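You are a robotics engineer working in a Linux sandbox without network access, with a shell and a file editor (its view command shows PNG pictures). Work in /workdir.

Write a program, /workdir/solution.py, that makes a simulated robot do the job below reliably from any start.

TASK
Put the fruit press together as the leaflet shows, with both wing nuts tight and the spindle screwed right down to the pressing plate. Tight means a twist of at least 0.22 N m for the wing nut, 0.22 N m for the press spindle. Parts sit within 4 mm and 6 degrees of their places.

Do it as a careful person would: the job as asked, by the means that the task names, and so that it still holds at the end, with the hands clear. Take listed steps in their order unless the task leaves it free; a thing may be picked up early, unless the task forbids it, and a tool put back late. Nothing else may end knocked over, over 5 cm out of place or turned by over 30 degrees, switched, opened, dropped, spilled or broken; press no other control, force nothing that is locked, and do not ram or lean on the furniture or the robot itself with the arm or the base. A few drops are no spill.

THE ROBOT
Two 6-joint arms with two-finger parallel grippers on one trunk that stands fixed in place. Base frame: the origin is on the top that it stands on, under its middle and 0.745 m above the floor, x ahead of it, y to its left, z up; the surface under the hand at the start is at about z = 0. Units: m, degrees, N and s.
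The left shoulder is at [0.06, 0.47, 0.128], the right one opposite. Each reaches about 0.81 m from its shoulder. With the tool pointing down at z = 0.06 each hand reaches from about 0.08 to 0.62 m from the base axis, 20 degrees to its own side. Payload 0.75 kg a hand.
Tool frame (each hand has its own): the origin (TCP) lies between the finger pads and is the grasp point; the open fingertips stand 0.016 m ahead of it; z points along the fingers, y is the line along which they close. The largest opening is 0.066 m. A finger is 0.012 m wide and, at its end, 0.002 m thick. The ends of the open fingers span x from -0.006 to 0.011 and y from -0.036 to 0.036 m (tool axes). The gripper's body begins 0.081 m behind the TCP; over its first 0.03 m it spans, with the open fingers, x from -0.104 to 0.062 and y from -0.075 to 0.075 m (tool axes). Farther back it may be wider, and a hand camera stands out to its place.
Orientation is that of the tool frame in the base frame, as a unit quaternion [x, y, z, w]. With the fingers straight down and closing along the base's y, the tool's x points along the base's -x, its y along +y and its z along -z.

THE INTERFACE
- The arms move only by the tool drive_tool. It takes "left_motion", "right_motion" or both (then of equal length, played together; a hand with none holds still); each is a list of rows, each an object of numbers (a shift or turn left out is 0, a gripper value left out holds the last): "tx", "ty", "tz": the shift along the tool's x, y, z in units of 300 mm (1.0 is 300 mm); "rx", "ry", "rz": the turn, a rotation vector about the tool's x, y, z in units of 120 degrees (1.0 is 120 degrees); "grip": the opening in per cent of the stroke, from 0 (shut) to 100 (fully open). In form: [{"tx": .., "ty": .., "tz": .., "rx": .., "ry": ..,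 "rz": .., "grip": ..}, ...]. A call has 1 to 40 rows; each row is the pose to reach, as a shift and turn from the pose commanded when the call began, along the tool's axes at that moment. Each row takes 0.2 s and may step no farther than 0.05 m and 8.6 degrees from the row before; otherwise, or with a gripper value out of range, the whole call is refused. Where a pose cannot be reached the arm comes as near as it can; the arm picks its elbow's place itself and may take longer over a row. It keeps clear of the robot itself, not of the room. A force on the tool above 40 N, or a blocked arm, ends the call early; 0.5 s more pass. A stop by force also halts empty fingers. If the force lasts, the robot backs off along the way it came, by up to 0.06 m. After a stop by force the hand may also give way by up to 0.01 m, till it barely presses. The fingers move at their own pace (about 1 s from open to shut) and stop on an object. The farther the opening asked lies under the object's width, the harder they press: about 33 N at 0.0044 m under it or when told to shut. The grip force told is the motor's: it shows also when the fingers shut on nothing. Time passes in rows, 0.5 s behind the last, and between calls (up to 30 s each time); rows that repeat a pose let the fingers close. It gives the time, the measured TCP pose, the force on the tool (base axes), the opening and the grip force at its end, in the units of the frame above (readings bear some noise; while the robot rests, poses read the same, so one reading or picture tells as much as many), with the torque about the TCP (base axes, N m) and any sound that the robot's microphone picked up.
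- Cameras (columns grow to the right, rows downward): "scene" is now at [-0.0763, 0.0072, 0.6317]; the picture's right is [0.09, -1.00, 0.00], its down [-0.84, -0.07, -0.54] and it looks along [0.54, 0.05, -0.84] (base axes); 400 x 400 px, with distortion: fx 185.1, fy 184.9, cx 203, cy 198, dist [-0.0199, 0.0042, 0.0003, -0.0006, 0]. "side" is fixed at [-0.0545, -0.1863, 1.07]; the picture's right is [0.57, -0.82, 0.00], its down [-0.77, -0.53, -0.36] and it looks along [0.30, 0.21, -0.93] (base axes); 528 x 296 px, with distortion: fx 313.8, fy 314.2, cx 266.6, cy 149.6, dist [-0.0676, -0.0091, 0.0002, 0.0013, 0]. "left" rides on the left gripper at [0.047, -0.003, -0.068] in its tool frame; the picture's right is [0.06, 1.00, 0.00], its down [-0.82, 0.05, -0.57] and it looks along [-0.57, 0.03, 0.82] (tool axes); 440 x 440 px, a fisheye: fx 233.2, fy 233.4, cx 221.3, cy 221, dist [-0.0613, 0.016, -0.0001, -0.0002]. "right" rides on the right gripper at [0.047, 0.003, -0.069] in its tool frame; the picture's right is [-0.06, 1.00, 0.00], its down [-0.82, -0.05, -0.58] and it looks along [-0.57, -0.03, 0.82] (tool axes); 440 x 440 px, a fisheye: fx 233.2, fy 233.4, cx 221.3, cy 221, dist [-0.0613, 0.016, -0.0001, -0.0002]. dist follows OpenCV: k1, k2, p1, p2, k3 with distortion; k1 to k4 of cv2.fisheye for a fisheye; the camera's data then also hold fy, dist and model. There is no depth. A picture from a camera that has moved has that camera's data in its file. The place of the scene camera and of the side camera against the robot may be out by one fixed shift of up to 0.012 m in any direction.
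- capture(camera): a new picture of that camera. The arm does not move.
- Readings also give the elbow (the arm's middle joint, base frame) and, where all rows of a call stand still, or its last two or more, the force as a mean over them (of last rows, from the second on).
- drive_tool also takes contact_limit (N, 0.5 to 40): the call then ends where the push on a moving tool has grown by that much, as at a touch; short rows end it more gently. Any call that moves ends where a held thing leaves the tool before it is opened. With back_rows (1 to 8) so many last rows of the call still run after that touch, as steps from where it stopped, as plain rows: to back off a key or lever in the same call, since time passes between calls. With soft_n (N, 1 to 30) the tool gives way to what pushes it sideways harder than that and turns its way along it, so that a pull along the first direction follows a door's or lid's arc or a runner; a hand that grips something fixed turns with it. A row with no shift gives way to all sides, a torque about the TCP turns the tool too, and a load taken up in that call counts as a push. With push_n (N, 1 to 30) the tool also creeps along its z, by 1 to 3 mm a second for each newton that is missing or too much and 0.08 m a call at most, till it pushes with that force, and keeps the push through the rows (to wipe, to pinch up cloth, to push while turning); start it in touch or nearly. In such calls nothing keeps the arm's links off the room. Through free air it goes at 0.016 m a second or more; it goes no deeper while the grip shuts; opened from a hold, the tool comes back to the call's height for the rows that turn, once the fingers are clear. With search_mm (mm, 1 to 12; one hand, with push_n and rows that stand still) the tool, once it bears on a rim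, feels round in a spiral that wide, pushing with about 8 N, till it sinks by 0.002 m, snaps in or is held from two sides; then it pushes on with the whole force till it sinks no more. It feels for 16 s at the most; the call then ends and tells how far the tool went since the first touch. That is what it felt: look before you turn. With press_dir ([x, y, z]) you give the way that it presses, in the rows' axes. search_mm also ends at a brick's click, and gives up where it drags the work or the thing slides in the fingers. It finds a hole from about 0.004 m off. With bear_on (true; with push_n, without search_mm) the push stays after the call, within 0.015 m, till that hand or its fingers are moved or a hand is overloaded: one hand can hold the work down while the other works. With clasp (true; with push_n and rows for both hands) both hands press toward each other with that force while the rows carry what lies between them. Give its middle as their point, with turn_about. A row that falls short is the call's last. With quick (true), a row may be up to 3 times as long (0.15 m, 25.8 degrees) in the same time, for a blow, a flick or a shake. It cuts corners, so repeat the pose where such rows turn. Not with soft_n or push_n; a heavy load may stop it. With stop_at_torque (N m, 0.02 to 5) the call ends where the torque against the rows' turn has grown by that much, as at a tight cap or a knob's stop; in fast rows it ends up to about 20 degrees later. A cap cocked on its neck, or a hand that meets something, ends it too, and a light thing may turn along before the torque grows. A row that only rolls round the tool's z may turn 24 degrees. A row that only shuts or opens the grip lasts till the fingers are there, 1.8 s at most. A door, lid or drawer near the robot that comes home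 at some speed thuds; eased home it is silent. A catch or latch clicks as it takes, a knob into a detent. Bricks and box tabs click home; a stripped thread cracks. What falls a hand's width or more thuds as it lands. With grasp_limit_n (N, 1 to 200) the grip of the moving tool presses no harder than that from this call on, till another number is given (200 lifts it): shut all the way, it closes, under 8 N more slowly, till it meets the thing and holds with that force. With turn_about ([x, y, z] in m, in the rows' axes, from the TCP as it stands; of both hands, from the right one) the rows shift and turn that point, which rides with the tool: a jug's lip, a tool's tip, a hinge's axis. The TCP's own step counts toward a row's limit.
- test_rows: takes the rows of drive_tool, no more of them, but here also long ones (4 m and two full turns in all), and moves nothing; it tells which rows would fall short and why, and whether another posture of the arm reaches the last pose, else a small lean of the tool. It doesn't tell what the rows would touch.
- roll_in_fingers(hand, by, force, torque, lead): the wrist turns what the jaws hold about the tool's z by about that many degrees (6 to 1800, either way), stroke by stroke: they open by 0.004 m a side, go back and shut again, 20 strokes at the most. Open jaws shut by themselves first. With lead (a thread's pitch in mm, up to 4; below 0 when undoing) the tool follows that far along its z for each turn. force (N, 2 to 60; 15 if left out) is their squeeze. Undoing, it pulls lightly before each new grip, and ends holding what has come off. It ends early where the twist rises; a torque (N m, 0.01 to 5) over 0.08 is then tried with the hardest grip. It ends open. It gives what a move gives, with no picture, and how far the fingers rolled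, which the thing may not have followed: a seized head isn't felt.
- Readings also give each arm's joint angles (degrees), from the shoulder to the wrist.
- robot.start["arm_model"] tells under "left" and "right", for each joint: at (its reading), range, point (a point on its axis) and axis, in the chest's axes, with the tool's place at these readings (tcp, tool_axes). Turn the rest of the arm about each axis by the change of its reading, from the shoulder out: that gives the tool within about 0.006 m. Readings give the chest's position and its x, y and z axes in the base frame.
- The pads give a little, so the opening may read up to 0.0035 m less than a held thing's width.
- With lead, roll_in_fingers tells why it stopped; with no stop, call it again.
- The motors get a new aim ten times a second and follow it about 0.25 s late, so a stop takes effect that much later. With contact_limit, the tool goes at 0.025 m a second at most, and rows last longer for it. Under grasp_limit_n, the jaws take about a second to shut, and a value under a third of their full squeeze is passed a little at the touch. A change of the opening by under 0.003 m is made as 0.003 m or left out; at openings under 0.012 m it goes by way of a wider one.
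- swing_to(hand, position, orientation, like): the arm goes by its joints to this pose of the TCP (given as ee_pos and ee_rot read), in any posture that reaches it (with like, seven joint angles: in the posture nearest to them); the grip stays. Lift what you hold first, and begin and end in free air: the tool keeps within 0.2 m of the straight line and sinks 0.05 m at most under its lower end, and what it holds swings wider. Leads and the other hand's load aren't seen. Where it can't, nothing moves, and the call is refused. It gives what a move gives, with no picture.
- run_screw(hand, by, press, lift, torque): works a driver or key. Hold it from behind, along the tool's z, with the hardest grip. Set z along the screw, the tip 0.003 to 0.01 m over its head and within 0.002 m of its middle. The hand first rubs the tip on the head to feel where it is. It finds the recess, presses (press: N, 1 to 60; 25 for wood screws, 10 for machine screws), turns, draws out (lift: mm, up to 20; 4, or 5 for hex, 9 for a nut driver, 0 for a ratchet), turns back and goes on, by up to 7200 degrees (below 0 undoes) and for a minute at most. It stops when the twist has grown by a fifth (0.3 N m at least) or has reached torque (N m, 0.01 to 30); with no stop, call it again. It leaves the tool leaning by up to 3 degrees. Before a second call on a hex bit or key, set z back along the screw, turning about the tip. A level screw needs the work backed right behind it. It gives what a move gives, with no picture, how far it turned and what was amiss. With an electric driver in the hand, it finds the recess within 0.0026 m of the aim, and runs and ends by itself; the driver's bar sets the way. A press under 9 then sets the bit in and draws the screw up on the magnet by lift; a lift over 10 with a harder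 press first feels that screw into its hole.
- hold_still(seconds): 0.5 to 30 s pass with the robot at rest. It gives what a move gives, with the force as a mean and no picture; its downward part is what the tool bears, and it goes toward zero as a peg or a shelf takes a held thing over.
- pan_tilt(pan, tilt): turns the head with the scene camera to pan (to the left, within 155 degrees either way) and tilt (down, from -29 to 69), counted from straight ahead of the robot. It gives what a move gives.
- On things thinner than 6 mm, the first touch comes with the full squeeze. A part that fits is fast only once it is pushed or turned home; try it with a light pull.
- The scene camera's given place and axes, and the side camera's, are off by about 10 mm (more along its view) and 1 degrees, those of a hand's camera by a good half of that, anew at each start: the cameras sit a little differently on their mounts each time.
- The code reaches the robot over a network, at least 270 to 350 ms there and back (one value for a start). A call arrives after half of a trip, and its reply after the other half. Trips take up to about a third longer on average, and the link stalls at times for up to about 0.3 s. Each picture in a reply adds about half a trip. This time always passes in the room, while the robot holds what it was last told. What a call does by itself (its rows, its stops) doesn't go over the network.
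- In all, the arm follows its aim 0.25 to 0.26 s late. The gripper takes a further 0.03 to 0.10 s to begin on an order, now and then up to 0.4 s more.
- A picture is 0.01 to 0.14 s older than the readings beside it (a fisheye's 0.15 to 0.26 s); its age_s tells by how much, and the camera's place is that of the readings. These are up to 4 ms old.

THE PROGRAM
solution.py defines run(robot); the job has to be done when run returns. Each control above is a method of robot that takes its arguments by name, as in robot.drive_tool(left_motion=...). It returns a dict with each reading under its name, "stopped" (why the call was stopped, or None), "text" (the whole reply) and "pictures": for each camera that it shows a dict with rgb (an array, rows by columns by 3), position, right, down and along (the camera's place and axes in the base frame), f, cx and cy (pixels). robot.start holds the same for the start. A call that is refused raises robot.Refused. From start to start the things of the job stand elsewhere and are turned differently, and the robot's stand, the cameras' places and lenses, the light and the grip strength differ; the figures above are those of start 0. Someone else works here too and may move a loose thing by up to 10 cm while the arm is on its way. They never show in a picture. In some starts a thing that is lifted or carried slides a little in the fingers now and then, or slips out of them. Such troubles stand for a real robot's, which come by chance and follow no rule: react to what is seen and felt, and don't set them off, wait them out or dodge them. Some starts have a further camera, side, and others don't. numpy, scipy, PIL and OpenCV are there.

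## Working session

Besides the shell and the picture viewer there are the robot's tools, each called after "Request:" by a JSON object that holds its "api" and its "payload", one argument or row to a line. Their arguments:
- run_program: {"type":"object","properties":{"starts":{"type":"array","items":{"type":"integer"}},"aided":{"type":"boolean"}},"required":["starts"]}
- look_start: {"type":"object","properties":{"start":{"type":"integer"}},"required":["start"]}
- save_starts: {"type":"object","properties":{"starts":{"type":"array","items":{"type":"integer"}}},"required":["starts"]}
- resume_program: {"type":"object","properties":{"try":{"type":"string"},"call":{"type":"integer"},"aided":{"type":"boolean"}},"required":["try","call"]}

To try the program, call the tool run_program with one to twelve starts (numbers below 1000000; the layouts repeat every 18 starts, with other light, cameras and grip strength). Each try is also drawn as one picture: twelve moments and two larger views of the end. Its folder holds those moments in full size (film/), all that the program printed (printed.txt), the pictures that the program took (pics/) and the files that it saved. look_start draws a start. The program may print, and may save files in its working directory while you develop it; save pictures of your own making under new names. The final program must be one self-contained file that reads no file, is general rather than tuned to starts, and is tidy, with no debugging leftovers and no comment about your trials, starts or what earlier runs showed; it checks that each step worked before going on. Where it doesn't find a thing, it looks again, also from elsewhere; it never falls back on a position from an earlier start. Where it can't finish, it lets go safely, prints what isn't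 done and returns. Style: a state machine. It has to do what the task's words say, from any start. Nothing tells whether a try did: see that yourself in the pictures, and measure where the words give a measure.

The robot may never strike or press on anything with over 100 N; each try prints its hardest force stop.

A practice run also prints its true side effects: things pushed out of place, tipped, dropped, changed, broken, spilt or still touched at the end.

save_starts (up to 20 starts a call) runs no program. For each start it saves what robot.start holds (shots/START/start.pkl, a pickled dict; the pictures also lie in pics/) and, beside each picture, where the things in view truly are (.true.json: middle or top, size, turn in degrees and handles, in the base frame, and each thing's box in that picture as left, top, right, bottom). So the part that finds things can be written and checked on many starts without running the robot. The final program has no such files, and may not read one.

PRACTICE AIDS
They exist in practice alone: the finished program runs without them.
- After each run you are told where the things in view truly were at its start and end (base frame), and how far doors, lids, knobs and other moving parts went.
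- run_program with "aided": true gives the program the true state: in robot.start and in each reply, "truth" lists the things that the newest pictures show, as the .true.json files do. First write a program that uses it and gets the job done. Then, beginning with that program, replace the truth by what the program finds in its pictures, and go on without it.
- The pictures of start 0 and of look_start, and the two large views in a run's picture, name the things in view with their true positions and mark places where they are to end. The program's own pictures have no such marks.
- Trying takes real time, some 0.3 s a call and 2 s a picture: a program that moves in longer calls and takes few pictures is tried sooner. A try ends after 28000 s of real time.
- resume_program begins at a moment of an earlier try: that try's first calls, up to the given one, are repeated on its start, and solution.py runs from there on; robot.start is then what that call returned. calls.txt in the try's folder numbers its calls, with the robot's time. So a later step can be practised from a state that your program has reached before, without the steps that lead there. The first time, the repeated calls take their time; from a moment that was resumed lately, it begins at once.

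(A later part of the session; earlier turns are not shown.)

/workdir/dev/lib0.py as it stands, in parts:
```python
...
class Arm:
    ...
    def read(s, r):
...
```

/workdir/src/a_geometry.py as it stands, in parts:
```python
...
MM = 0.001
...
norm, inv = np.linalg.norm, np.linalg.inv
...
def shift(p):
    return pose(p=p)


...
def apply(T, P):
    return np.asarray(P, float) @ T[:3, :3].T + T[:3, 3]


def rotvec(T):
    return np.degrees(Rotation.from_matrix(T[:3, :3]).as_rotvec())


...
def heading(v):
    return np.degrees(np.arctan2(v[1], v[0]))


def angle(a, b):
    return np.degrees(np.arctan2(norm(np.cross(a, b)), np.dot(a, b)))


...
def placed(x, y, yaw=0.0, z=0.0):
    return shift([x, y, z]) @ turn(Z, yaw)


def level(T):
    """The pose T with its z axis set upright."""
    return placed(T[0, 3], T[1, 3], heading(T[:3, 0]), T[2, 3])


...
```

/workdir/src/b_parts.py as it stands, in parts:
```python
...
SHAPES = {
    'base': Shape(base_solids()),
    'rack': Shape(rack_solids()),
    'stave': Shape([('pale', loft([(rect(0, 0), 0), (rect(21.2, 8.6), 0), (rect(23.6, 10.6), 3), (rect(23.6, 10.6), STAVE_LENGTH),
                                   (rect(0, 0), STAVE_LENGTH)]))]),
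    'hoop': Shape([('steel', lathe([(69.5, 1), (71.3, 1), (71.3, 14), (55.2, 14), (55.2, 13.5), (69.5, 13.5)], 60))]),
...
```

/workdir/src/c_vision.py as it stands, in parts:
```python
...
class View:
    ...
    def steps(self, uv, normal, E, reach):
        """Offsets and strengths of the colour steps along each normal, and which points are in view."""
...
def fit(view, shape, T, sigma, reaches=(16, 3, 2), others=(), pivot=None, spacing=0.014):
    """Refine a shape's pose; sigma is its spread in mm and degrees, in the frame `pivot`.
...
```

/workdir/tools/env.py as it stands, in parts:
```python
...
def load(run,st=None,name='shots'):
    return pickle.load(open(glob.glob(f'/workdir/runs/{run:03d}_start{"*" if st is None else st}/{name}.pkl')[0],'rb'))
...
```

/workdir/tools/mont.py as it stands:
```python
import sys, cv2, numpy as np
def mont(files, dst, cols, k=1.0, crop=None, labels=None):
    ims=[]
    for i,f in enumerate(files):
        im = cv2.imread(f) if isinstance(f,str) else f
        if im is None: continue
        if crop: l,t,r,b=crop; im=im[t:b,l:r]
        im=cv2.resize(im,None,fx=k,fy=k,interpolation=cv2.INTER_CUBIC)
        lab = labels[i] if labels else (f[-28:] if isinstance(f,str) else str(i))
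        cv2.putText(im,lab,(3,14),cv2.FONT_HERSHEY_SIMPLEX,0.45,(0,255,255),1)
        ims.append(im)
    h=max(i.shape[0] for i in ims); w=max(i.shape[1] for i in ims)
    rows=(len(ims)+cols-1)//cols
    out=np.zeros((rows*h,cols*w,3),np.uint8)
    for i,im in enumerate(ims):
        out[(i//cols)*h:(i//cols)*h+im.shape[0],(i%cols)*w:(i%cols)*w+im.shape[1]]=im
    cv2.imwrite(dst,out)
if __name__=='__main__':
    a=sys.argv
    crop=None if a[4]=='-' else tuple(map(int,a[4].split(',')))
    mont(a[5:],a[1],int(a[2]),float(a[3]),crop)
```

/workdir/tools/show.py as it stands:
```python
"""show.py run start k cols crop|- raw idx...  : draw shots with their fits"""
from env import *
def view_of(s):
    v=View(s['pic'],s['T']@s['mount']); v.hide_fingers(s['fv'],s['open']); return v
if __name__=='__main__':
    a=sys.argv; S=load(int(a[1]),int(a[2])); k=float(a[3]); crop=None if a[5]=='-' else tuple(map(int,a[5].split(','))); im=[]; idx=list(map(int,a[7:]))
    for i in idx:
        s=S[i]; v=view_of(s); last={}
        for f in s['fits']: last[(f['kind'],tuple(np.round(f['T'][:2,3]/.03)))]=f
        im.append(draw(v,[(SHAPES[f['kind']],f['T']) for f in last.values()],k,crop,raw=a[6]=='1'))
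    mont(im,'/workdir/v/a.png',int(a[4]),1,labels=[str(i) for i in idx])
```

View /workdir/start0/pics/000_scene.png

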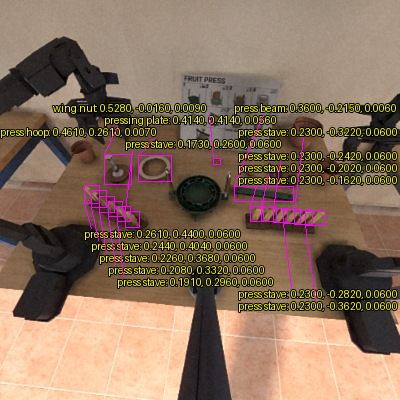

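```bash
cd /workdir; grep -n "CHECKPOINT\|SETBACK\|TIGHT\|PLACED\|FINISH" runs/015_start4/log.txt | cut -c1-160 | head -50; awk '/CHECKPOINT first_wing_nut_wind/,/CHECKPOINT second_wing_nut /' runs/015_start4/log.txt | cut -c1-150 | grep -v settle | tail -90
```

```text
1:CHECKPOINT hoop call 483 clock 774.9
12:SETBACK hoop place the left arm was stopped
37:PLACED hoop [ 0.17  1.59 -0.35] tilt 0.4 clock 834.0
38:CHECKPOINT pressing_plate call 520 clock 834.0
60:PLACED pressing plate [-1.31  1.43  0.55] tilt 0.8 clock 869.3
61:CHECKPOINT beam call 543 clock 869.3
89:PLACED beam [ 1.06 -0.04  0.75] tilt 0.7 clock 921.5
90:CHECKPOINT first_wing_nut call 570 clock 921.5
124:PLACED first wing nut [-0.8  -1.52  0.88] tilt 1.1 clock 976.2
125:CHECKPOINT first_wing_nut_wind call 601 clock 976.2
255:TIGHT first wing nut [316.09  54.31 162.44]
256:CHECKPOINT second_wing_nut call 780 clock 1360.1
285:PLACED second wing nut [-0.77 -2.29 -0.74] tilt 0.6 clock 1414.0
286:CHECKPOINT second_wing_nut_wind call 809 clock 1414.0
557:TIGHT second wing nut [ 315.37 -158.18  161.91]
558:CHECKPOINT spindle call 1131 clock 1968.6
631:SETBACK spindle place the spindle does not go in
637:SETBACK spindle place the beam is not where it was
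710:SETBACK spindle place the spindle does not go in
778:SETBACK spindle place the spindle does not go in
809:PLACED spindle [ 0.39 -0.03 -4.75] tilt 1.9 clock 2286.6
810:SETBACK spindle place the spindle sits askew
813:SETBACK spindle pick the spindle is not where it was
816:SETBACK spindle pick the spindle is not where it was
819:SETBACK spindle pick the spindle is not where it was
820:FINISH ['spindle'] setbacks 12 clock 2319.3
  turned 179.6 twist 0.12 dz -1.0 [3.2, -6.4, -2.4]
  fit 30 nut 0.60 n138 [-0.59 -0.16  0.2 ] [ 0.07  0.1  -0.27]
STROKE nut left 6.6 sweep 180 cost 0.0 open 39.7 [58.26 27.48 57.61 -0.01 95.01 14.58]
  turned 180.0 twist 0.08 dz -0.7 [-1.3, -0.5, -10.5]
  fit 31 nut 0.60 n135 [ 0.26  0.27 -0.11] [0.02 0.05 0.72]
STROKE nut left 5.9 sweep 180 cost 0.0 open 39.7 [58.28 27.26 58.1  -0.05 94.69 14.8 ]
  turned 179.8 twist 0.1 dz -0.9 [3.6, -9.2, 2.5]
  fit 32 nut 0.59 n132 [ 0.12 -0.19  0.49] [ 0.07  0.12 -0.52]
STROKE nut left 5.7 sweep 180 cost 0.0 open 40.0 [58.25 27.53 57.75 -0.   94.75 14.4 ]
  turned 179.6 twist 0.13 dz -0.9 [3.7, -8.7, 1.2]
  fit 33 nut 0.60 n133 [-0.44  0.46 -0.49] [ 0.09  0.1  -0.04]
STROKE nut left 4.6 sweep 180 cost 0.0 open 39.1 [58.17 27.32 58.72  0.14 94.   14.6 ]
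  turned 179.4 twist 0.12 dz -0.5 [2.9, -5.1, -4.3]
  fit 34 nut 0.61 n135 [ 0.33 -0.25  0.81] [ 0.06  0.1  -0.14]
STROKE nut left 4.8 sweep 180 cost 0.0 open 39.7 [58.23 27.59 58.   -0.01 94.76 15.22]
  turned 179.3 twist 0.07 dz -0.4 [5.0, -8.8, 0.3]
  fit 35 nut 0.60 n135 [-0.2  -0.17 -0.14] [ 0.08  0.11 -0.67]
STROKE nut left 4.0 sweep 180 cost 0.0 open 40.6 [58.16 27.26 58.09  0.04 94.   15.3 ]
  turned 179.9 twist 0.08 dz -1.3 [-0.5, 3.8, 5.3]
  fit 36 nut 0.59 n138 [ 0.16 -0.09 -0.1 ] [ 0.08  0.1  -0.24]
STROKE nut left 3.3 sweep 180 cost 0.0 open 38.6 [58.13 27.41 59.28  0.24 93.46 15.01]
  turned 180.0 twist 0.09 dz -0.6 [2.4, -4.5, -4.0]
  fit 37 nut 0.60 n125 [-0.99  0.36 -1.24] [ 0.07  0.09 -0.32]
STROKE nut left 1.4 sweep 180 cost 0.0 open 39.4 [58.22 27.11 59.34  0.16 93.3  14.9 ]
  turned 179.8 twist 0.1 dz -1.4 [-0.6, 2.7, 4.7]
  fit 38 nut 0.58 n136 [ 0.06 -0.1   0.44] [0.02 0.06 0.52]
STROKE nut left 1.3 sweep 180 cost 0.0 open 39.4 [58.11 27.23 59.21  0.4  93.47 15.61]
  turned 179.9 twist 0.11 dz -0.7 [1.0, -0.9, -3.6]
  fit 39 nut 0.59 n141 [-0.15  0.52  0.53] [0.03 0.06 0.39]
STROKE nut left 1.2 sweep 180 cost 0.0 open 39.4 [58.3  26.88 60.09  0.06 92.98 16.12]
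STOP stopped in row 9 (left hand): the torque grew by the amount asked; the commanded pose is now the measured one [316.83  53.98 184.12] 0.039 -0.25
  anchored [316.85  53.94 184.15] 0.01 None
  turned 23.7 twist 0.01 dz -0.7 [-0.1, -0.1, -0.1]
  tighten 2.0 twist 0.35 free 0.1 turned 1.6 open 39.1 [-0.5, 0.0, -0.1]
  tighten 4.0 twist 0.32 free 0.1 turned 3.5 open 39.1 [1.2, 0.7, 0.7]
  tighten 6.0 twist 0.31 free 0.1 turned 5.3 open 38.9 [5.3, -6.3, 5.3]
  tighten 8.0 twist 0.41 free 0.1 turned 7.4 open 38.9 [-3.2, 4.7, 0.1]
  tighten 10.0 twist 0.29 free 0.1 turned 9.5 open 38.9 [5.4, -8.9, 0.0]
  tighten 12.0 twist 0.25 free 0.1 turned 11.5 open 38.9 [1.4, -0.8, -7.4]
  tighten 14.0 twist 0.2 free 0.1 turned 13.5 open 38.6 [6.4, -9.0, 0.1]
  tighten 16.0 twist 0.13 free 0.1 turned 15.7 open 38.3 [-2.9, 6.4, -0.6]
  fit 40 nut 0.59 n127 [-0.88 -0.43 -0.48] [-0.01 -0.06 10.96]
STROKE nut left 0.5 sweep 180 cost 0.0 open 39.7 [ 58.23  26.97  59.6    0.17  93.41 167.9 ]
STOP stopped in row 3 (left hand): the torque grew by the amount asked; the commanded pose is now the measured one [316.79  54.11 186.27] 0.04 -0.33
  anchored [316.76  54.13 186.25] -0.01 None
  turned 1.6 twist -0.01 dz -0.4 [0.7, -1.9, 0.4]
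  tighten 2.0 twist 0.41 free 0.1 turned 1.3 open 39.7 [-0.2, -0.8, 0.3]
  tighten 4.0 twist 0.39 free 0.1 turned 3.0 open 39.7 [-0.6, 1.0, 1.2]
  tighten 6.0 twist 0.29 free 0.1 turned 5.2 open 39.7 [-1.9, 1.4, 0.3]
  tighten 8.0 twist 0.29 free 0.1 turned 7.5 open 39.4 [5.6, -10.6, 1.7]
  tighten 10.0 twist 0.29 free 0.1 turned 9.4 open 39.4 [-2.7, 3.9, -0.2]
  tighten 12.0 twist 0.29 free 0.1 turned 11.3 open 39.1 [-4.5, 5.2, -1.0]
  tighten 14.0 twist 0.28 free 0.1 turned 13.4 open 38.9 [-3.5, 6.7, -0.4]
  tighten 16.0 twist -0.12 free 0.1 turned 16.1 open 38.6 [-5.2, 7.0, 0.8]
  fit 41 nut 0.59 n132 [-0.23  0.78  0.01] [-0.04 -0.07 15.73]
STROKE nut left 0.5 sweep 180 cost 0.0 open 39.1 [ 58.29  26.7   60.43  -0.13  93.04 165.89]
STOP stopped in row 3 (left hand): the torque grew by the amount asked; the commanded pose is now the measured one [316.38  55.94 184.16] 0.039 -0.3
  anchored [316.4   56.05 184.15] -0.04 None
  turned 1.3 twist -0.04 dz -0.4 [3.5, -5.4, 3.6]
  tighten 2.0 twist 0.34 free 0.1 turned 1.4 open 38.9 [3.0, -5.7, 1.5]
  tighten 4.0 twist 0.36 free 0.1 turned 3.2 open 38.9 [-3.5, 5.5, -2.7]
  tighten 6.0 twist 0.29 free 0.1 turned 5.6 open 38.9 [-1.9, 2.0, -3.3]
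  tighten 8.0 twist 0.25 free 0.1 turned 7.7 open 38.9 [4.8, -7.3, 1.2]
  tighten 10.0 twist 0.23 free 0.1 turned 9.6 open 38.6 [-1.5, 3.4, -0.4]
  tighten 12.0 twist 0.2 free 0.1 turned 11.4 open 38.6 [-4.0, 7.1, 0.1]
  tighten 14.0 twist 0.16 free 0.1 turned 13.8 open 38.3 [-0.8, 3.0, -0.6]
  tighten 16.0 twist 0.12 free 0.1 turned 15.7 open 38.0 [1.7, -2.5, 0.0]
  fit 42 nut 0.57 n138 [0.12 0.13 0.4 ] [-0.06 -0.04 15.88]
STROKE nut left 0.8 sweep 180 cost 0.0 open 40.3 [ 58.4   26.98  59.29  -0.25  93.8  164.93]
STOP stopped in row 2 (left hand): the torque grew by the amount asked; the commanded pose is now the measured one [316.59  54.63 187.74] 0.04 -0.3
  anchored [316.57  54.63 187.72] 0.0 None
  turned 0.9 twist 0.0 dz -0.4 [3.2, -5.6, 2.2]
  tighten 2.0 twist 0.42 free 0.1 turned 1.0 open 40.0 [2.3, -5.1, 1.4]
  tighten 4.0 twist 0.4 free 0.1 turned 3.2 open 40.0 [-3.8, 4.6, -9.9]
  tighten 6.0 twist 0.25 free 0.1 turned 5.3 open 40.0 [-6.1, 9.3, 0.8]
  tighten 8.0 twist 0.26 free 0.1 turned 7.5 open 39.7 [6.0, -8.9, 0.7]
  tighten 10.0 twist 0.21 free 0.1 turned 9.4 open 39.7 [-1.2, 1.1, -6.2]
  tighten 12.0 twist 0.22 free 0.1 turned 11.3 open 39.7 [-4.8, 8.6, -6.5]
  tighten 14.0 twist 0.08 free 0.1 turned 13.9 open 39.4 [-0.4, 1.1, -5.9]
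  tighten 16.0 twist 0.18 free 0.1 turned 15.8 open 39.1 [1.1, 1.4, -3.1]
  tighten 18.0 twist 0.11 free 0.1 turned 17.9 open 38.3 [1.3, -2.8, -1.6]
  fit 43 nut 0.61 n134 [ 0.05  0.02 -0.17] [-0.04 -0.04 18.32]
STROKE nut left 0.6 sweep 180 cost 0.0 open 40.0 [ 58.37  26.91  59.65  -0.22  93.62 164.4 ]
STOP stopped in row 2 (left hand): the torque grew by the amount asked; the commanded pose is now the measured one [316.38  55.54 186.34] 0.04 -0.31
  anchored [316.41  55.52 186.35] -0.03 None
  turned 1.0 twist -0.03 dz -0.5 [1.3, -0.5, -1.2]
  tighten 2.0 twist 0.47 free 0.1 turned 0.9 open 39.7 [0.3, -2.3, -0.6]
  fit 44 nut 0.59 n135 [-0.29 -0.45 -0.16] [-0.03 -0.02  2.44]
TIGHT first wing nut [316.09  54.31 162.44]
CHECKPOINT second_wing_nut call 780 clock 1360.1
```

```bash
cd /workdir; awk '/CHECKPOINT spindle/,0' runs/015_start4/log.txt | cut -c1-150 | grep -v settle | head -90; cat tools/env.py
```

```text
CHECKPOINT spindle call 1131 clock 1968.6
PICK spindle [ 504.68 -471.22    8.84] cost 2.071 detours False right hold 2.1 lean 70 [ 0.89 39.47 72.39 -1.91 84.63 -5.53]
  fit 79 spindle 0.58 n81 [-0.24  0.09 -0.28] [-0.78  0.05  0.11]
  gripped 10.7 23.2 [0.48 0.29 0.12]
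  fit 80 spindle 0.47 n36 [0.07 0.97 0.23] [-0.6  -0.35  2.37]
  fit 80 spindle 0.52 n37 [-3.63  0.15  4.54] [ 0.18 -5.82 -1.4 ]
PUT spindle cost 0.0 goal [317.65 -50.   158.75] [ 81.45  25.18  78.55 -63.36  88.98 106.62]
  fit 81 spindle 0.56 n36 [ 0.81  0.16 -0.8 ] [-0.35  0.88  1.27]
  fit 81 spindle 0.57 n36 [ 4.63  0.14 -3.42] [-0.22 -1.13  0.63]
  way 1 0
  fit 81 beam 0.57 n39 [ 0.11 -2.58 -0.04] [ 0.03  0.   -0.78]
  lower aim -3.0 0 [ 1.02 -0.29  5.48] [-0.7, -0.1, 7.6]
  lower aim -3.0 0.002 [ 3.67 -1.77  5.01] [-0.3, -7.8, 3.9]
  fit 82 spindle 0.49 n38 [ 0.42  0.17 -0.24] [ 0.05  0.95 -0.75]
  fit 82 spindle 0.53 n39 [-0.94  0.27 -0.38] [-0.09  5.05 -0.43]
  way 1 0
  fit 82 beam 0.57 n38 [ 0.46 -1.96 -0.03] [ 0.01  0.   -0.44]
  lower aim -3.0 0 [1.29 0.4  5.73] [-0.7, -0.3, 6.7]
  lower aim -3.0 0.002 [ 2.25 -1.15  5.65] [-0.1, -4.9, 3.8]
  fit 83 spindle 0.52 n39 [-1.59  0.15  1.49] [ 0.14  0.44 -1.5 ]
  fit 83 spindle 0.58 n37 [-2.4  -0.13  2.22] [ 0.09  1.69 -0.61]
  way 1 0
  fit 83 beam 0.59 n39 [-0.15 -1.14  0.08] [-0.06  0.02 -0.36]
  lower aim -3.0 0 [ 2.34  0.54 10.35] [-1.7, -0.6, 12.6]
  lower aim -3.0 0.002 [ 4.25 -0.06  9.67] [-0.5, -7.1, 9.7]
  fit 84 spindle 0.57 n38 [ 1.87 -0.13  1.15] [ 0.28  3.08 -0.54]
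  fit 84 spindle 0.57 n38 [ 1.32 -0.25  1.16] [ 0.24  4.66 -0.33]
  way 1 0
  fit 84 beam 0.49 n42 [0.53 0.32 0.3 ] [-0.06  0.01 -0.78]
  lower aim -3.0 0 [1.34 0.16 7.09] [-0.9, 0.1, 8.3]
  lower aim -3.0 0.002 [ 2.44 -0.02  6.66] [-0.2, -7.6, 4.6]
  fit 85 spindle 0.51 n35 [-0.33 -0.03  0.65] [-0.02  0.32  0.16]
  fit 85 spindle 0.59 n37 [-1.7  -0.01  0.03] [-0.11  4.12  0.6 ]
  way 1 0
  fit 85 beam 0.57 n41 [ 0.26 -0.91  0.13] [-0.07  0.03 -0.26]
  lower aim -3.0 0 [1.64 1.13 8.14] [-0.1, 0.0, 10.5]
  lower aim -3.0 0.002 [2.39 0.4  7.82] [-0.5, -7.3, 5.5]
  fit 86 spindle 0.53 n37 [-0.81  0.02  0.22] [-0.01  0.91  0.56]
  fit 86 spindle 0.61 n38 [ 0.6   0.08 -2.52] [-0.1   3.49  0.44]
  way 1 0
  fit 86 beam 0.57 n42 [-0.04 -0.31  0.02] [-0.02  0.02 -0.49]
  lower aim -3.0 0 [0.7  0.65 7.46] [-2.4, -1.7, 8.7]
  lower aim -3.0 0.002 [ 1.68 -0.2   7.13] [-0.2, -6.0, 7.2]
  fit 87 spindle 0.61 n37 [-0.62  0.21  0.06] [-0.12  0.92  0.84]
  fit 87 spindle 0.61 n37 [-0.8   0.25 -0.21] [-0.23  1.93  1.26]
  way 1 0
  fit 87 beam 0.55 n44 [ 0.26 -0.4   0.06] [-0.04  0.02 -0.21]
  lower aim -3.0 0 [1.47 0.2  7.39] [-1.3, -1.4, 8.9]
  lower aim -3.0 0.002 [2.26 0.13 7.27] [0.6, -5.2, 6.4]
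  fit 88 spindle 0.61 n37 [-0.63  0.09  0.18] [-0.13  1.27  0.45]
  fit 88 spindle 0.60 n37 [ 1.05 -0.09 -2.71] [ 0.07  3.66 -0.37]
  way 1 0
  fit 88 beam 0.52 n43 [ 0.63 -0.46  0.17] [-0.05  0.02 -0.38]
  lower aim -3.0 0 [0.19 1.59 7.58] [-0.2, 1.6, 9.9]
  lower aim -3.0 0.002 [0.82 0.62 7.57] [0.7, -2.4, 7.5]
SETBACK spindle place the spindle does not go in
PUT spindle cost 0.707 goal [318.47 -52.99 158.75] [  32.65   31.82   82.17   80.47   97.4  -115.62]
  fit 89 spindle 0.51 n38 [ 1.91 -0.16 -0.89] [ 0.09 -1.39 -0.99]
  fit 89 spindle 0.54 n37 [ 3.55 -0.11 -3.25] [ 0.05  0.01 -1.09]
  way 1 0
  fit 89 beam 0.39 n41 [-0.29  0.01  0.04] [ 0.   -0.01 -0.03]
SETBACK spindle place the beam is not where it was
PUT spindle cost 0.758 goal [318.47 -52.99 158.75] [  33.08   31.48   82.11   80.68   97.13 -114.06]
  fit 90 spindle 0.54 n36 [ 0.32 -0.22 -0.2 ] [ 0.07 -0.51  0.27]
  fit 90 spindle 0.60 n38 [-0.25 -0.03 -2.02] [0.03 3.92 0.93]
  way 1 0
  fit 90 beam 0.51 n37 [-1.44  1.27  0.12] [ 0.04 -0.01  1.46]
  lower aim -3.0 0 [-0.57  0.17 -2.61] [0.5, -0.1, 0.6]
  fit 91 spindle 0.46 n36 [ 0.02 -0.06 -0.06] [ 0.05  0.11 -0.44]
  fit 91 spindle 0.56 n39 [-6.83 -0.29  8.47] [ 0.09 -4.53 -0.56]
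  lowered [-8.85  9.63  4.42] tilt 4.6
  fit 92 spindle 0.53 n37 [ 1.53 -0.3  -1.06] [ 0.31 -2.32 -0.51]
  fit 92 spindle 0.60 n37 [ 5.65  0.06 -6.29] [-0.07 -0.64 -0.49]
  way 1 0
  fit 92 beam 0.46 n41 [ 0.08 -0.41 -0.21] [ 0.03 -0.01  1.53]
  lower aim -3.0 0 [-0.07  0.71  5.41] [0.0, -1.0, 6.7]
  lower aim -3.0 0.002 [-1.42  0.51  5.3 ] [6.7, 2.0, 2.3]
  fit 93 spindle 0.61 n38 [-0.16  0.09  0.05] [-0.11  0.61  0.63]
  fit 93 spindle 0.66 n37 [ 1.26  0.19 -2.19] [-0.11  2.73  0.79]
  way 1 0
  fit 93 beam 0.49 n40 [-0.87  0.93  0.12] [ 0.03 -0.01  0.53]
  lower aim -3.0 0 [-0.67 -0.36 -1.99] [-0.8, 0.1, 2.4]
  fit 94 spindle 0.47 n36 [-0.12 -0.06  0.06] [ 0.01 -0.26  0.15]
  fit 94 spindle 0.57 n37 [-4.81 -0.1   5.96] [ 0.01 -4.04  0.37]
  lowered [-7.77  6.38  2.72] tilt 3.8
  fit 95 spindle 0.59 n38 [ 1.27  0.2  -0.93] [-0.18 -1.43 -0.22]
  fit 95 spindle 0.65 n37 [ 4.72  0.07 -5.91] [ 0.01  1.56 -0.52]
  way 1 0
  fit 95 beam 0.50 n40 [-0.83  0.43  0.02] [ 0.01 -0.01  0.76]
  lower aim -3.0 0 [ 0.84  0.94 -1.57] [1.1, 1.3, 0.9]
import sys,os,time,pickle,glob
os.environ['OMP_NUM_THREADS']='1'; os.environ['OPENBLAS_NUM_THREADS']='1'
sys.path.insert(0,'/workdir/tools')
from mont import mont
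for _f in sorted(glob.glob('/workdir/src/[a-z]_*.py')): exec(compile(open(_f).read(),_f,'exec'))
np.set_printoptions(precision=2,suppress=True,linewidth=200)
def load(run,st=None,name='shots'):
    return pickle.load(open(glob.glob(f'/workdir/runs/{run:03d}_start{"*" if st is None else st}/{name}.pkl')[0],'rb'))
def draw(v,objs,k=3,crop=None,size=None,raw=False):
    im=np.uint8(np.clip(255*np.clip(v.img*[1,.85,.7]*.62,0,9)**.7,0,255))[...,::-1]; im=cv2.resize(im,None,fx=k,fy=k,interpolation=cv2.INTER_CUBIC); U=[]
    for m,T in objs:
        E=outline(m,v,inv(v.T)@T,spacing=.03/k); u=v.see(apply(T,E['P'])); ok=sample(v.valid,u)>.5; U.append(u[ok])
        for p,sl in zip((u[ok]+.5)*k-.5,E['rim'][ok]):
            if not raw: cv2.circle(im,tuple(int(a*8) for a in p),7,(0,0,255) if sl else (255,128,0),-1,cv2.LINE_AA,3)
    if size:
        c=(U[0].min(0)+U[0].max(0))/2 if len(U[0]) else (220,150); l,t=np.clip(np.array(c)-np.array(size)/2,0,np.array(v.img.shape[1::-1])-size); crop=(l,t,l+size[0],t+size[1])
    if crop: l,t,r,b=crop; im=im[int(t*k):int(t*k)+int((b-t)*k),int(l*k):int(l*k)+int((r-l)*k)]
    return im
def ray(v,uv):
    from scipy.optimize import least_squares
    r=least_squares(lambda x:v.project(np.r_[x,1])-uv,[0,0]).x; return v.T[:3,:3]@unit(np.r_[r,1])
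def on_z(v,uv,z):
    d=ray(v,uv); return v.T[:3,3]+d*(z-v.T[2,3])/d[2]
exec(open('/workdir/dev/devhead.py').read())
```

```bash
cd /workdir; python tools/show.py 15 4 1.6 3 40,0,400,260 0 79 80 81 90 91 116 117 118 119; tail -22 runs/015_start4/log.txt | cut -c1-150; ls runs/015_start4 runs/015_start4/film
```

```text
  way 1 0
  fit 113 beam 0.47 n40 [-0.3   0.19  0.  ] [ 0.01 -0.01  0.02]
   settle [ 1.48 -0.14 -2.2 ]
   settle [-0.12  0.22 -0.75]
  lower aim -3.0 0 [-1.95  0.54 -2.97] [0.8, 0.5, 1.3]
  fit 114 spindle 0.47 n37 [-0.23  0.08  0.17] [-0.    0.1   0.26]
  fit 114 spindle 0.55 n39 [-5.49 -0.18  6.53] [ 0.06 -3.72 -0.13]
  lowered [-9.09  7.79  2.03] tilt 3.7
  fit 115 spindle 0.42 n82 [-1.95  0.09 -8.21] [-0.83 -0.5   3.32]
  fit 116 spindle 0.57 n72 [ 1.04 -1.33 -4.78] [ 1.83  0.65 13.59]
PLACED spindle [ 0.39 -0.03 -4.75] tilt 1.9 clock 2286.6
SETBACK spindle place the spindle sits askew
PICK spindle [318.14 -53.25 196.97] cost 2.873 detours False left hold 2.1 lean 70 [ 78.21  19.41  91.26 -79.65  45.12  96.98]
  fit 117 spindle 0.18 n82 [ 2.63  0.22 -1.43] [1.49 3.48 1.45]
SETBACK spindle pick the spindle is not where it was
PICK spindle [318.14 -53.25 196.97] cost 3.232 detours False right hold 1.1 lean 53 [  39.23   35.13   56.76   52.51  105.   -104.73]
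  fit 118 spindle 0.33 n90 [ 0.4  -0.78 -2.2 ] [3.32 4.82 2.07]
SETBACK spindle pick the spindle is not where it was
PICK spindle [318.14 -53.25 196.97] cost 1.128 detours False right hold 0.6 lean 60 [  37.86   37.2    59.56   58.08  105.31 -107.87]
  fit 119 spindle 0.19 n80 [-0.08 -0.61  0.26] [-0.64 -0.52 -0.05]
SETBACK spindle pick the spindle is not where it was
FINISH ['spindle'] setbacks 12 clock 2319.3
runs/015_start4:
calls.txt
cp_beam.pkl
cp_first_wing_nut.pkl
cp_first_wing_nut_wind.pkl
cp_hoop.pkl
cp_pressing_plate.pkl
cp_second_wing_nut.pkl
cp_second_wing_nut_wind.pkl
cp_spindle.pkl
film
film.png
log.txt
pics
printed.txt
rec.pkl
shots.pkl
solution.py

runs/015_start4/film:
00_0s.png
01_65s.png
02_133s.png
03_211s.png
04_330s.png
05_510s.png
06_784s.png
07_970s.png
08_1200s.png
09_1478s.png
10_1917s.png
11_2319s.png
```

View /workdir/v/a.png

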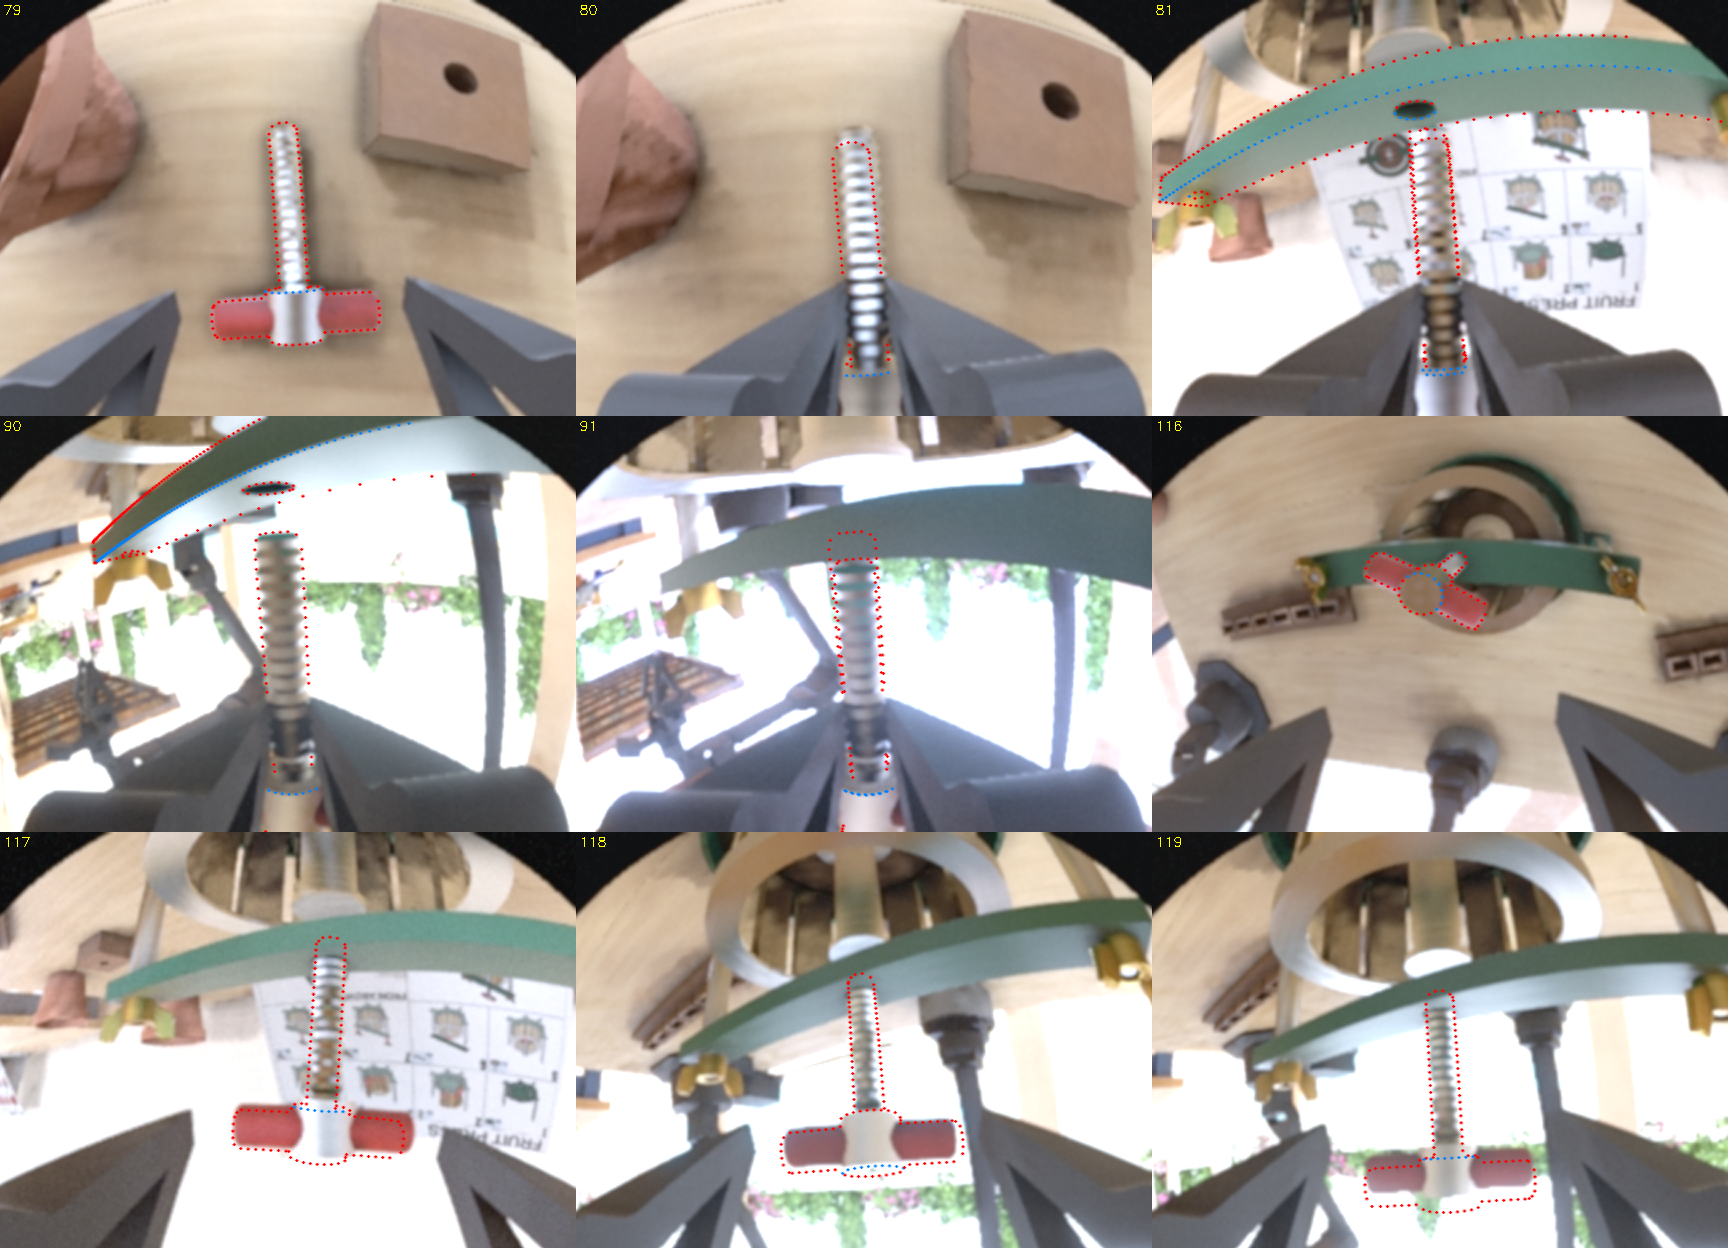

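```bash
cd /workdir; cat > tools/sp1.py <<'E'
from env import *
from show import view_of
S=load(15,4)
for i in (115,116,117,118,119):
    s=S[i]; v=view_of(s); f=s['fits'][0]; T0=S[116]['fits'][0]['T']
    beam=[T for k,T in f['others'] if k=='beam'][0]
    others=[(SHAPES[k],T) for k,T in f['others']]
    B,bs,_=fit(v,SHAPES['beam'],beam,(2,2,2,.5,.5,1),(16,3,2),[o for o in others if o[0] is not SHAPES['beam']])
    print(i,'beam',(B-beam)[:3,3]/MM,rotvec(B@inv(beam)),'%.2f'%bs, beam[:3,3]/MM)
    res=[]
    for dz in (0,-3,-6,-9):
      for dy in (-15,0,15):
        T=level(T0)@placed(0,0,dy,dz*MM)
        U,sc,n=fit(v,SHAPES['spindle'],T,(1,1,2,.7,.7,7),(16,3,2),others,shift(apply(T,[0,0,.01])),.009)
        res.append((round(sc,2),n,U))
    for sc,n,U in sorted(res,key=lambda r:-r[0])[:3]: print('   ',sc,int(n),U[:3,3]/MM,'rel beam',apply(inv(B),U[:3,3])/MM,'yaw %.1f'%heading(U[:3,0]),'tilt %.1f'%angle(U[:3,2],Z))
E
python tools/sp1.py; tail -30 runs/015_start4/printed.txt | cut -c1-250
```

```text
Stopped: the spindle is not where it was. Not done: spindle.Traceback (most recent call last):
  File "/workdir/tools/sp1.py", line 6, in <module>
    beam=[T for k,T in f['others'] if k=='beam'][0]
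         ~~~~~~~~~~~~~~~~~~~~~~~~~~~~~~~~~~~~~~~^^^
IndexError: list index out of range
```

```bash
cd /workdir; python - <<'E'
s=open('tools/sp1.py').read()
s=s.replace("beam=[T for k,T in f['others'] if k=='beam'][0]","beam=[T for k,T in S[81]['fits'][0]['others'] if k=='beam'][0]").replace("for k,T in f['others']]","for k,T in S[81]['fits'][0]['others']]")
open('tools/sp1.py','w').write(s)
E
python tools/sp1.py; tail -5 runs/015_start4/calls.txt | cut -c1-300
```

```text
115 beam [ 0.28  0.01 -0.66] [ 0.45 -0.04  0.2 ] 0.36 [317.65 -50.   150.75]
    0.61 98 [316.6  -52.19 149.42] rel beam [-2.19  1.35 -0.65] yaw 61.5 tilt 0.5
    0.61 99 [316.71 -52.13 149.35] rel beam [-2.13  1.24 -0.72] yaw 62.4 tilt 0.5
    0.61 98 [316.53 -52.44 149.35] rel beam [-2.43  1.43 -0.72] yaw 60.5 tilt 0.4
116 beam [-0.48 -0.96 -0.09] [-0.   -0.02 -0.21] 0.41 [317.65 -50.   150.75]
    0.65 97 [317.8  -52.8  151.51] rel beam [-1.84 -0.62  0.85] yaw 62.3 tilt 0.4
    0.65 97 [317.84 -52.74 151.44] rel beam [-1.78 -0.66  0.79] yaw 62.6 tilt 0.4
    0.65 96 [317.69 -52.4  150.25] rel beam [-1.44 -0.52 -0.4 ] yaw 62.1 tilt 0.3
117 beam [-0.85 -0.6   0.65] [ 0.01  0.   -0.31] 0.53 [317.65 -50.   150.75]
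    0.61 104 [317.45 -51.25 149.58] rel beam [-0.64 -0.64 -1.82] yaw 62.3 tilt 0.8
    0.6 105 [317.42 -51.11 149.6 ] rel beam [-0.51 -0.61 -1.81] yaw 59.9 tilt 0.8
    0.6 105 [317.48 -51.29 149.61] rel beam [-0.69 -0.68 -1.8 ] yaw 62.4 tilt 0.8
118 beam [-0.3  -0.97  0.25] [ 0.2  -0.02  0.16] 0.45 [317.65 -50.   150.75]
    0.62 109 [316.9  -52.31 149.26] rel beam [-1.33  0.47 -1.74] yaw 63.6 tilt 0.4
    0.62 110 [316.9  -52.3  149.23] rel beam [-1.32  0.47 -1.77] yaw 63.7 tilt 0.4
    0.62 110 [316.91 -52.28 149.2 ] rel beam [-1.3   0.46 -1.79] yaw 63.6 tilt 0.4
119 beam [-0.13  1.07  0.05] [0.33 0.01 0.4 ] 0.46 [317.65 -50.   150.75]
    0.62 98 [316.84 -52.63 149.27] rel beam [-3.69  0.74 -1.51] yaw 55.5 tilt 0.6
    0.62 101 [317.12 -52.38 149.24] rel beam [-3.45  0.45 -1.54] yaw 65.3 tilt 0.6
    0.61 98 [316.85 -52.39 149.34] rel beam [-3.45  0.72 -1.44] yaw 61.2 tilt 0.6
1328 2310.8 s drive_tool
1329 2311.2 s capture
1330 2313.1 s drive_tool
1331 2313.4 s capture
1332 2319.3 s drive_tool
```

```bash
cd /workdir; grep -H "STOP\|TEXT" runs/0{07,08,09,10,11,14,15}*/log.txt 2>/dev/null | grep -v "torque grew" | cut -c1-260 | head -30; for d in runs/014*; do echo $d $(grep -c PLACED $d/log.txt) $(grep -c SETBACK $d/log.txt) $(tail -1 $d/log.txt | cut -c1-150); done
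```

```text
runs/009_start4/log.txt:STOP clock: 132.8
runs/010_start1/log.txt:STOP clock: 124.9
runs/014_start0/log.txt:STOP stopped in row 5 (right hand): the force on the tool passed its limit at 40 N (the readings are from after the stop); the commanded pose is now the measured one [256.57  30.78 117.52] 0.01
runs/014_start4/log.txt:TEXT 495 stopped in row 6 (left hand): the held thing left the tool; the commanded pose is now the measured one
runs/014_start4/log.txt:STOP stopped in row 6 (left hand): the held thing left the tool; the commanded pose is now the measured one [512.4  160.63 213.37] 0.0
runs/015_start4/log.txt:TEXT 493 stopped in row 6 (left hand): the held thing left the tool; the commanded pose is now the measured one
runs/015_start4/log.txt:STOP stopped in row 6 (left hand): the held thing left the tool; the commanded pose is now the measured one [516.56 160.32 208.53] 0.0 -0.02
runs/014_start0 8 14 FINISH ['stave 7', 'stave 8', 'stave 9', 'stave 10', 'stave 11', 'stave 12', 'hoop', 'pressing plate', 'beam', 'first wing nut', 'second wing nut', 's
runs/014_start15 3 7
runs/014_start3 14 8 FINISH ['stave 12', 'hoop', 'pressing plate', 'beam', 'first wing nut', 'second wing nut', 'spindle'] setbacks 8 clock 913.1
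runs/014_start4 13 11 FINISH ['hoop', 'pressing plate', 'beam', 'first wing nut', 'second wing nut', 'spindle'] setbacks 11 clock 887.3
runs/014_start5 0 1
runs/014_start9 8 6
```

```bash
cd /workdir
grep -h "gripped" runs/014*/log.txt | awk '{print $3}' | sort -n | uniq -c | awk '{printf "%s ", $2}'; echo; grep -h "STROKE spindle" v/dry*.txt | awk '{print $6,$8}' | sort | uniq -c | sort -rn | head; grep -h "STROKE nut" v/dry*.txt | awk '{print $6,$8}' | sort | uniq -c | sort -rn | head -5; python - <<'E'
import pickle
s=pickle.load(open('/workdir/shots/0/start.pkl','rb'))
print([j['range'] for j in s['arm_model']['right']['joints']] if 'joints' in s['arm_model']['right'] else s['arm_model']['right'])
E
```

```text
22.7 22.8 22.9 23.0 23.1 23.3 23.4 28.6 28.7 28.8 28.9 29.0 29.1 29.3 29.4 32.3 32.7 32.8 32.9 33.0 33.1 33.2 33.3 33.4 33.5 
    188 180 0.0
      3 170 0.0
      1 175 0.0
      1 165 0.0
      1 150 4.5
      1 150 1.75
      1 140 4.5
      1 125 4.5
      1 125 3.0
      1 120 3.0
    426 180 0.0
      3 175 0.0
      3 165 0.0
{'at': [0.03, -3.72, 0.0, 99.36, -0.04, 85.49, -0.31], 'range': [[-175.0, 175.0], [-104.0, 70.0], [0.0, 0.0], [2.0, 178.0], [-175.0, 175.0], [-105.0, 126.0], [-175.0, 175.0]], 'point': [[0.06, -0.47, -0.048], [0.06, -0.47, 0.0], [0.06, -0.47, 0.0], [0.1, -0.47, 0.3033], [0.299, -0.4699, 0.2836], [0.3985, -0.4698, 0.2737], [0.3964, -0.4699, 0.169]], 'axis': [[0.0, 0.0, 1.0], [-0.0004, 1.0, 0.0], [0.0, 0.0, 0.0], [-0.0004, 1.0, 0.0], [0.9951, 0.0004, -0.0984], [-0.0005, 1.0, -0.0006], [-0.0199, -0.0007, -0.9998]], 'slides': [False, False, False, False, False, False, False], 'tcp': [0.3946, -0.47, 0.074], 'tool_axes': [[-0.9998, -0.0051, 0.0191], [-0.0052, 1.0, -0.0006], [-0.0191, -0.0007, -0.9998]]}
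```

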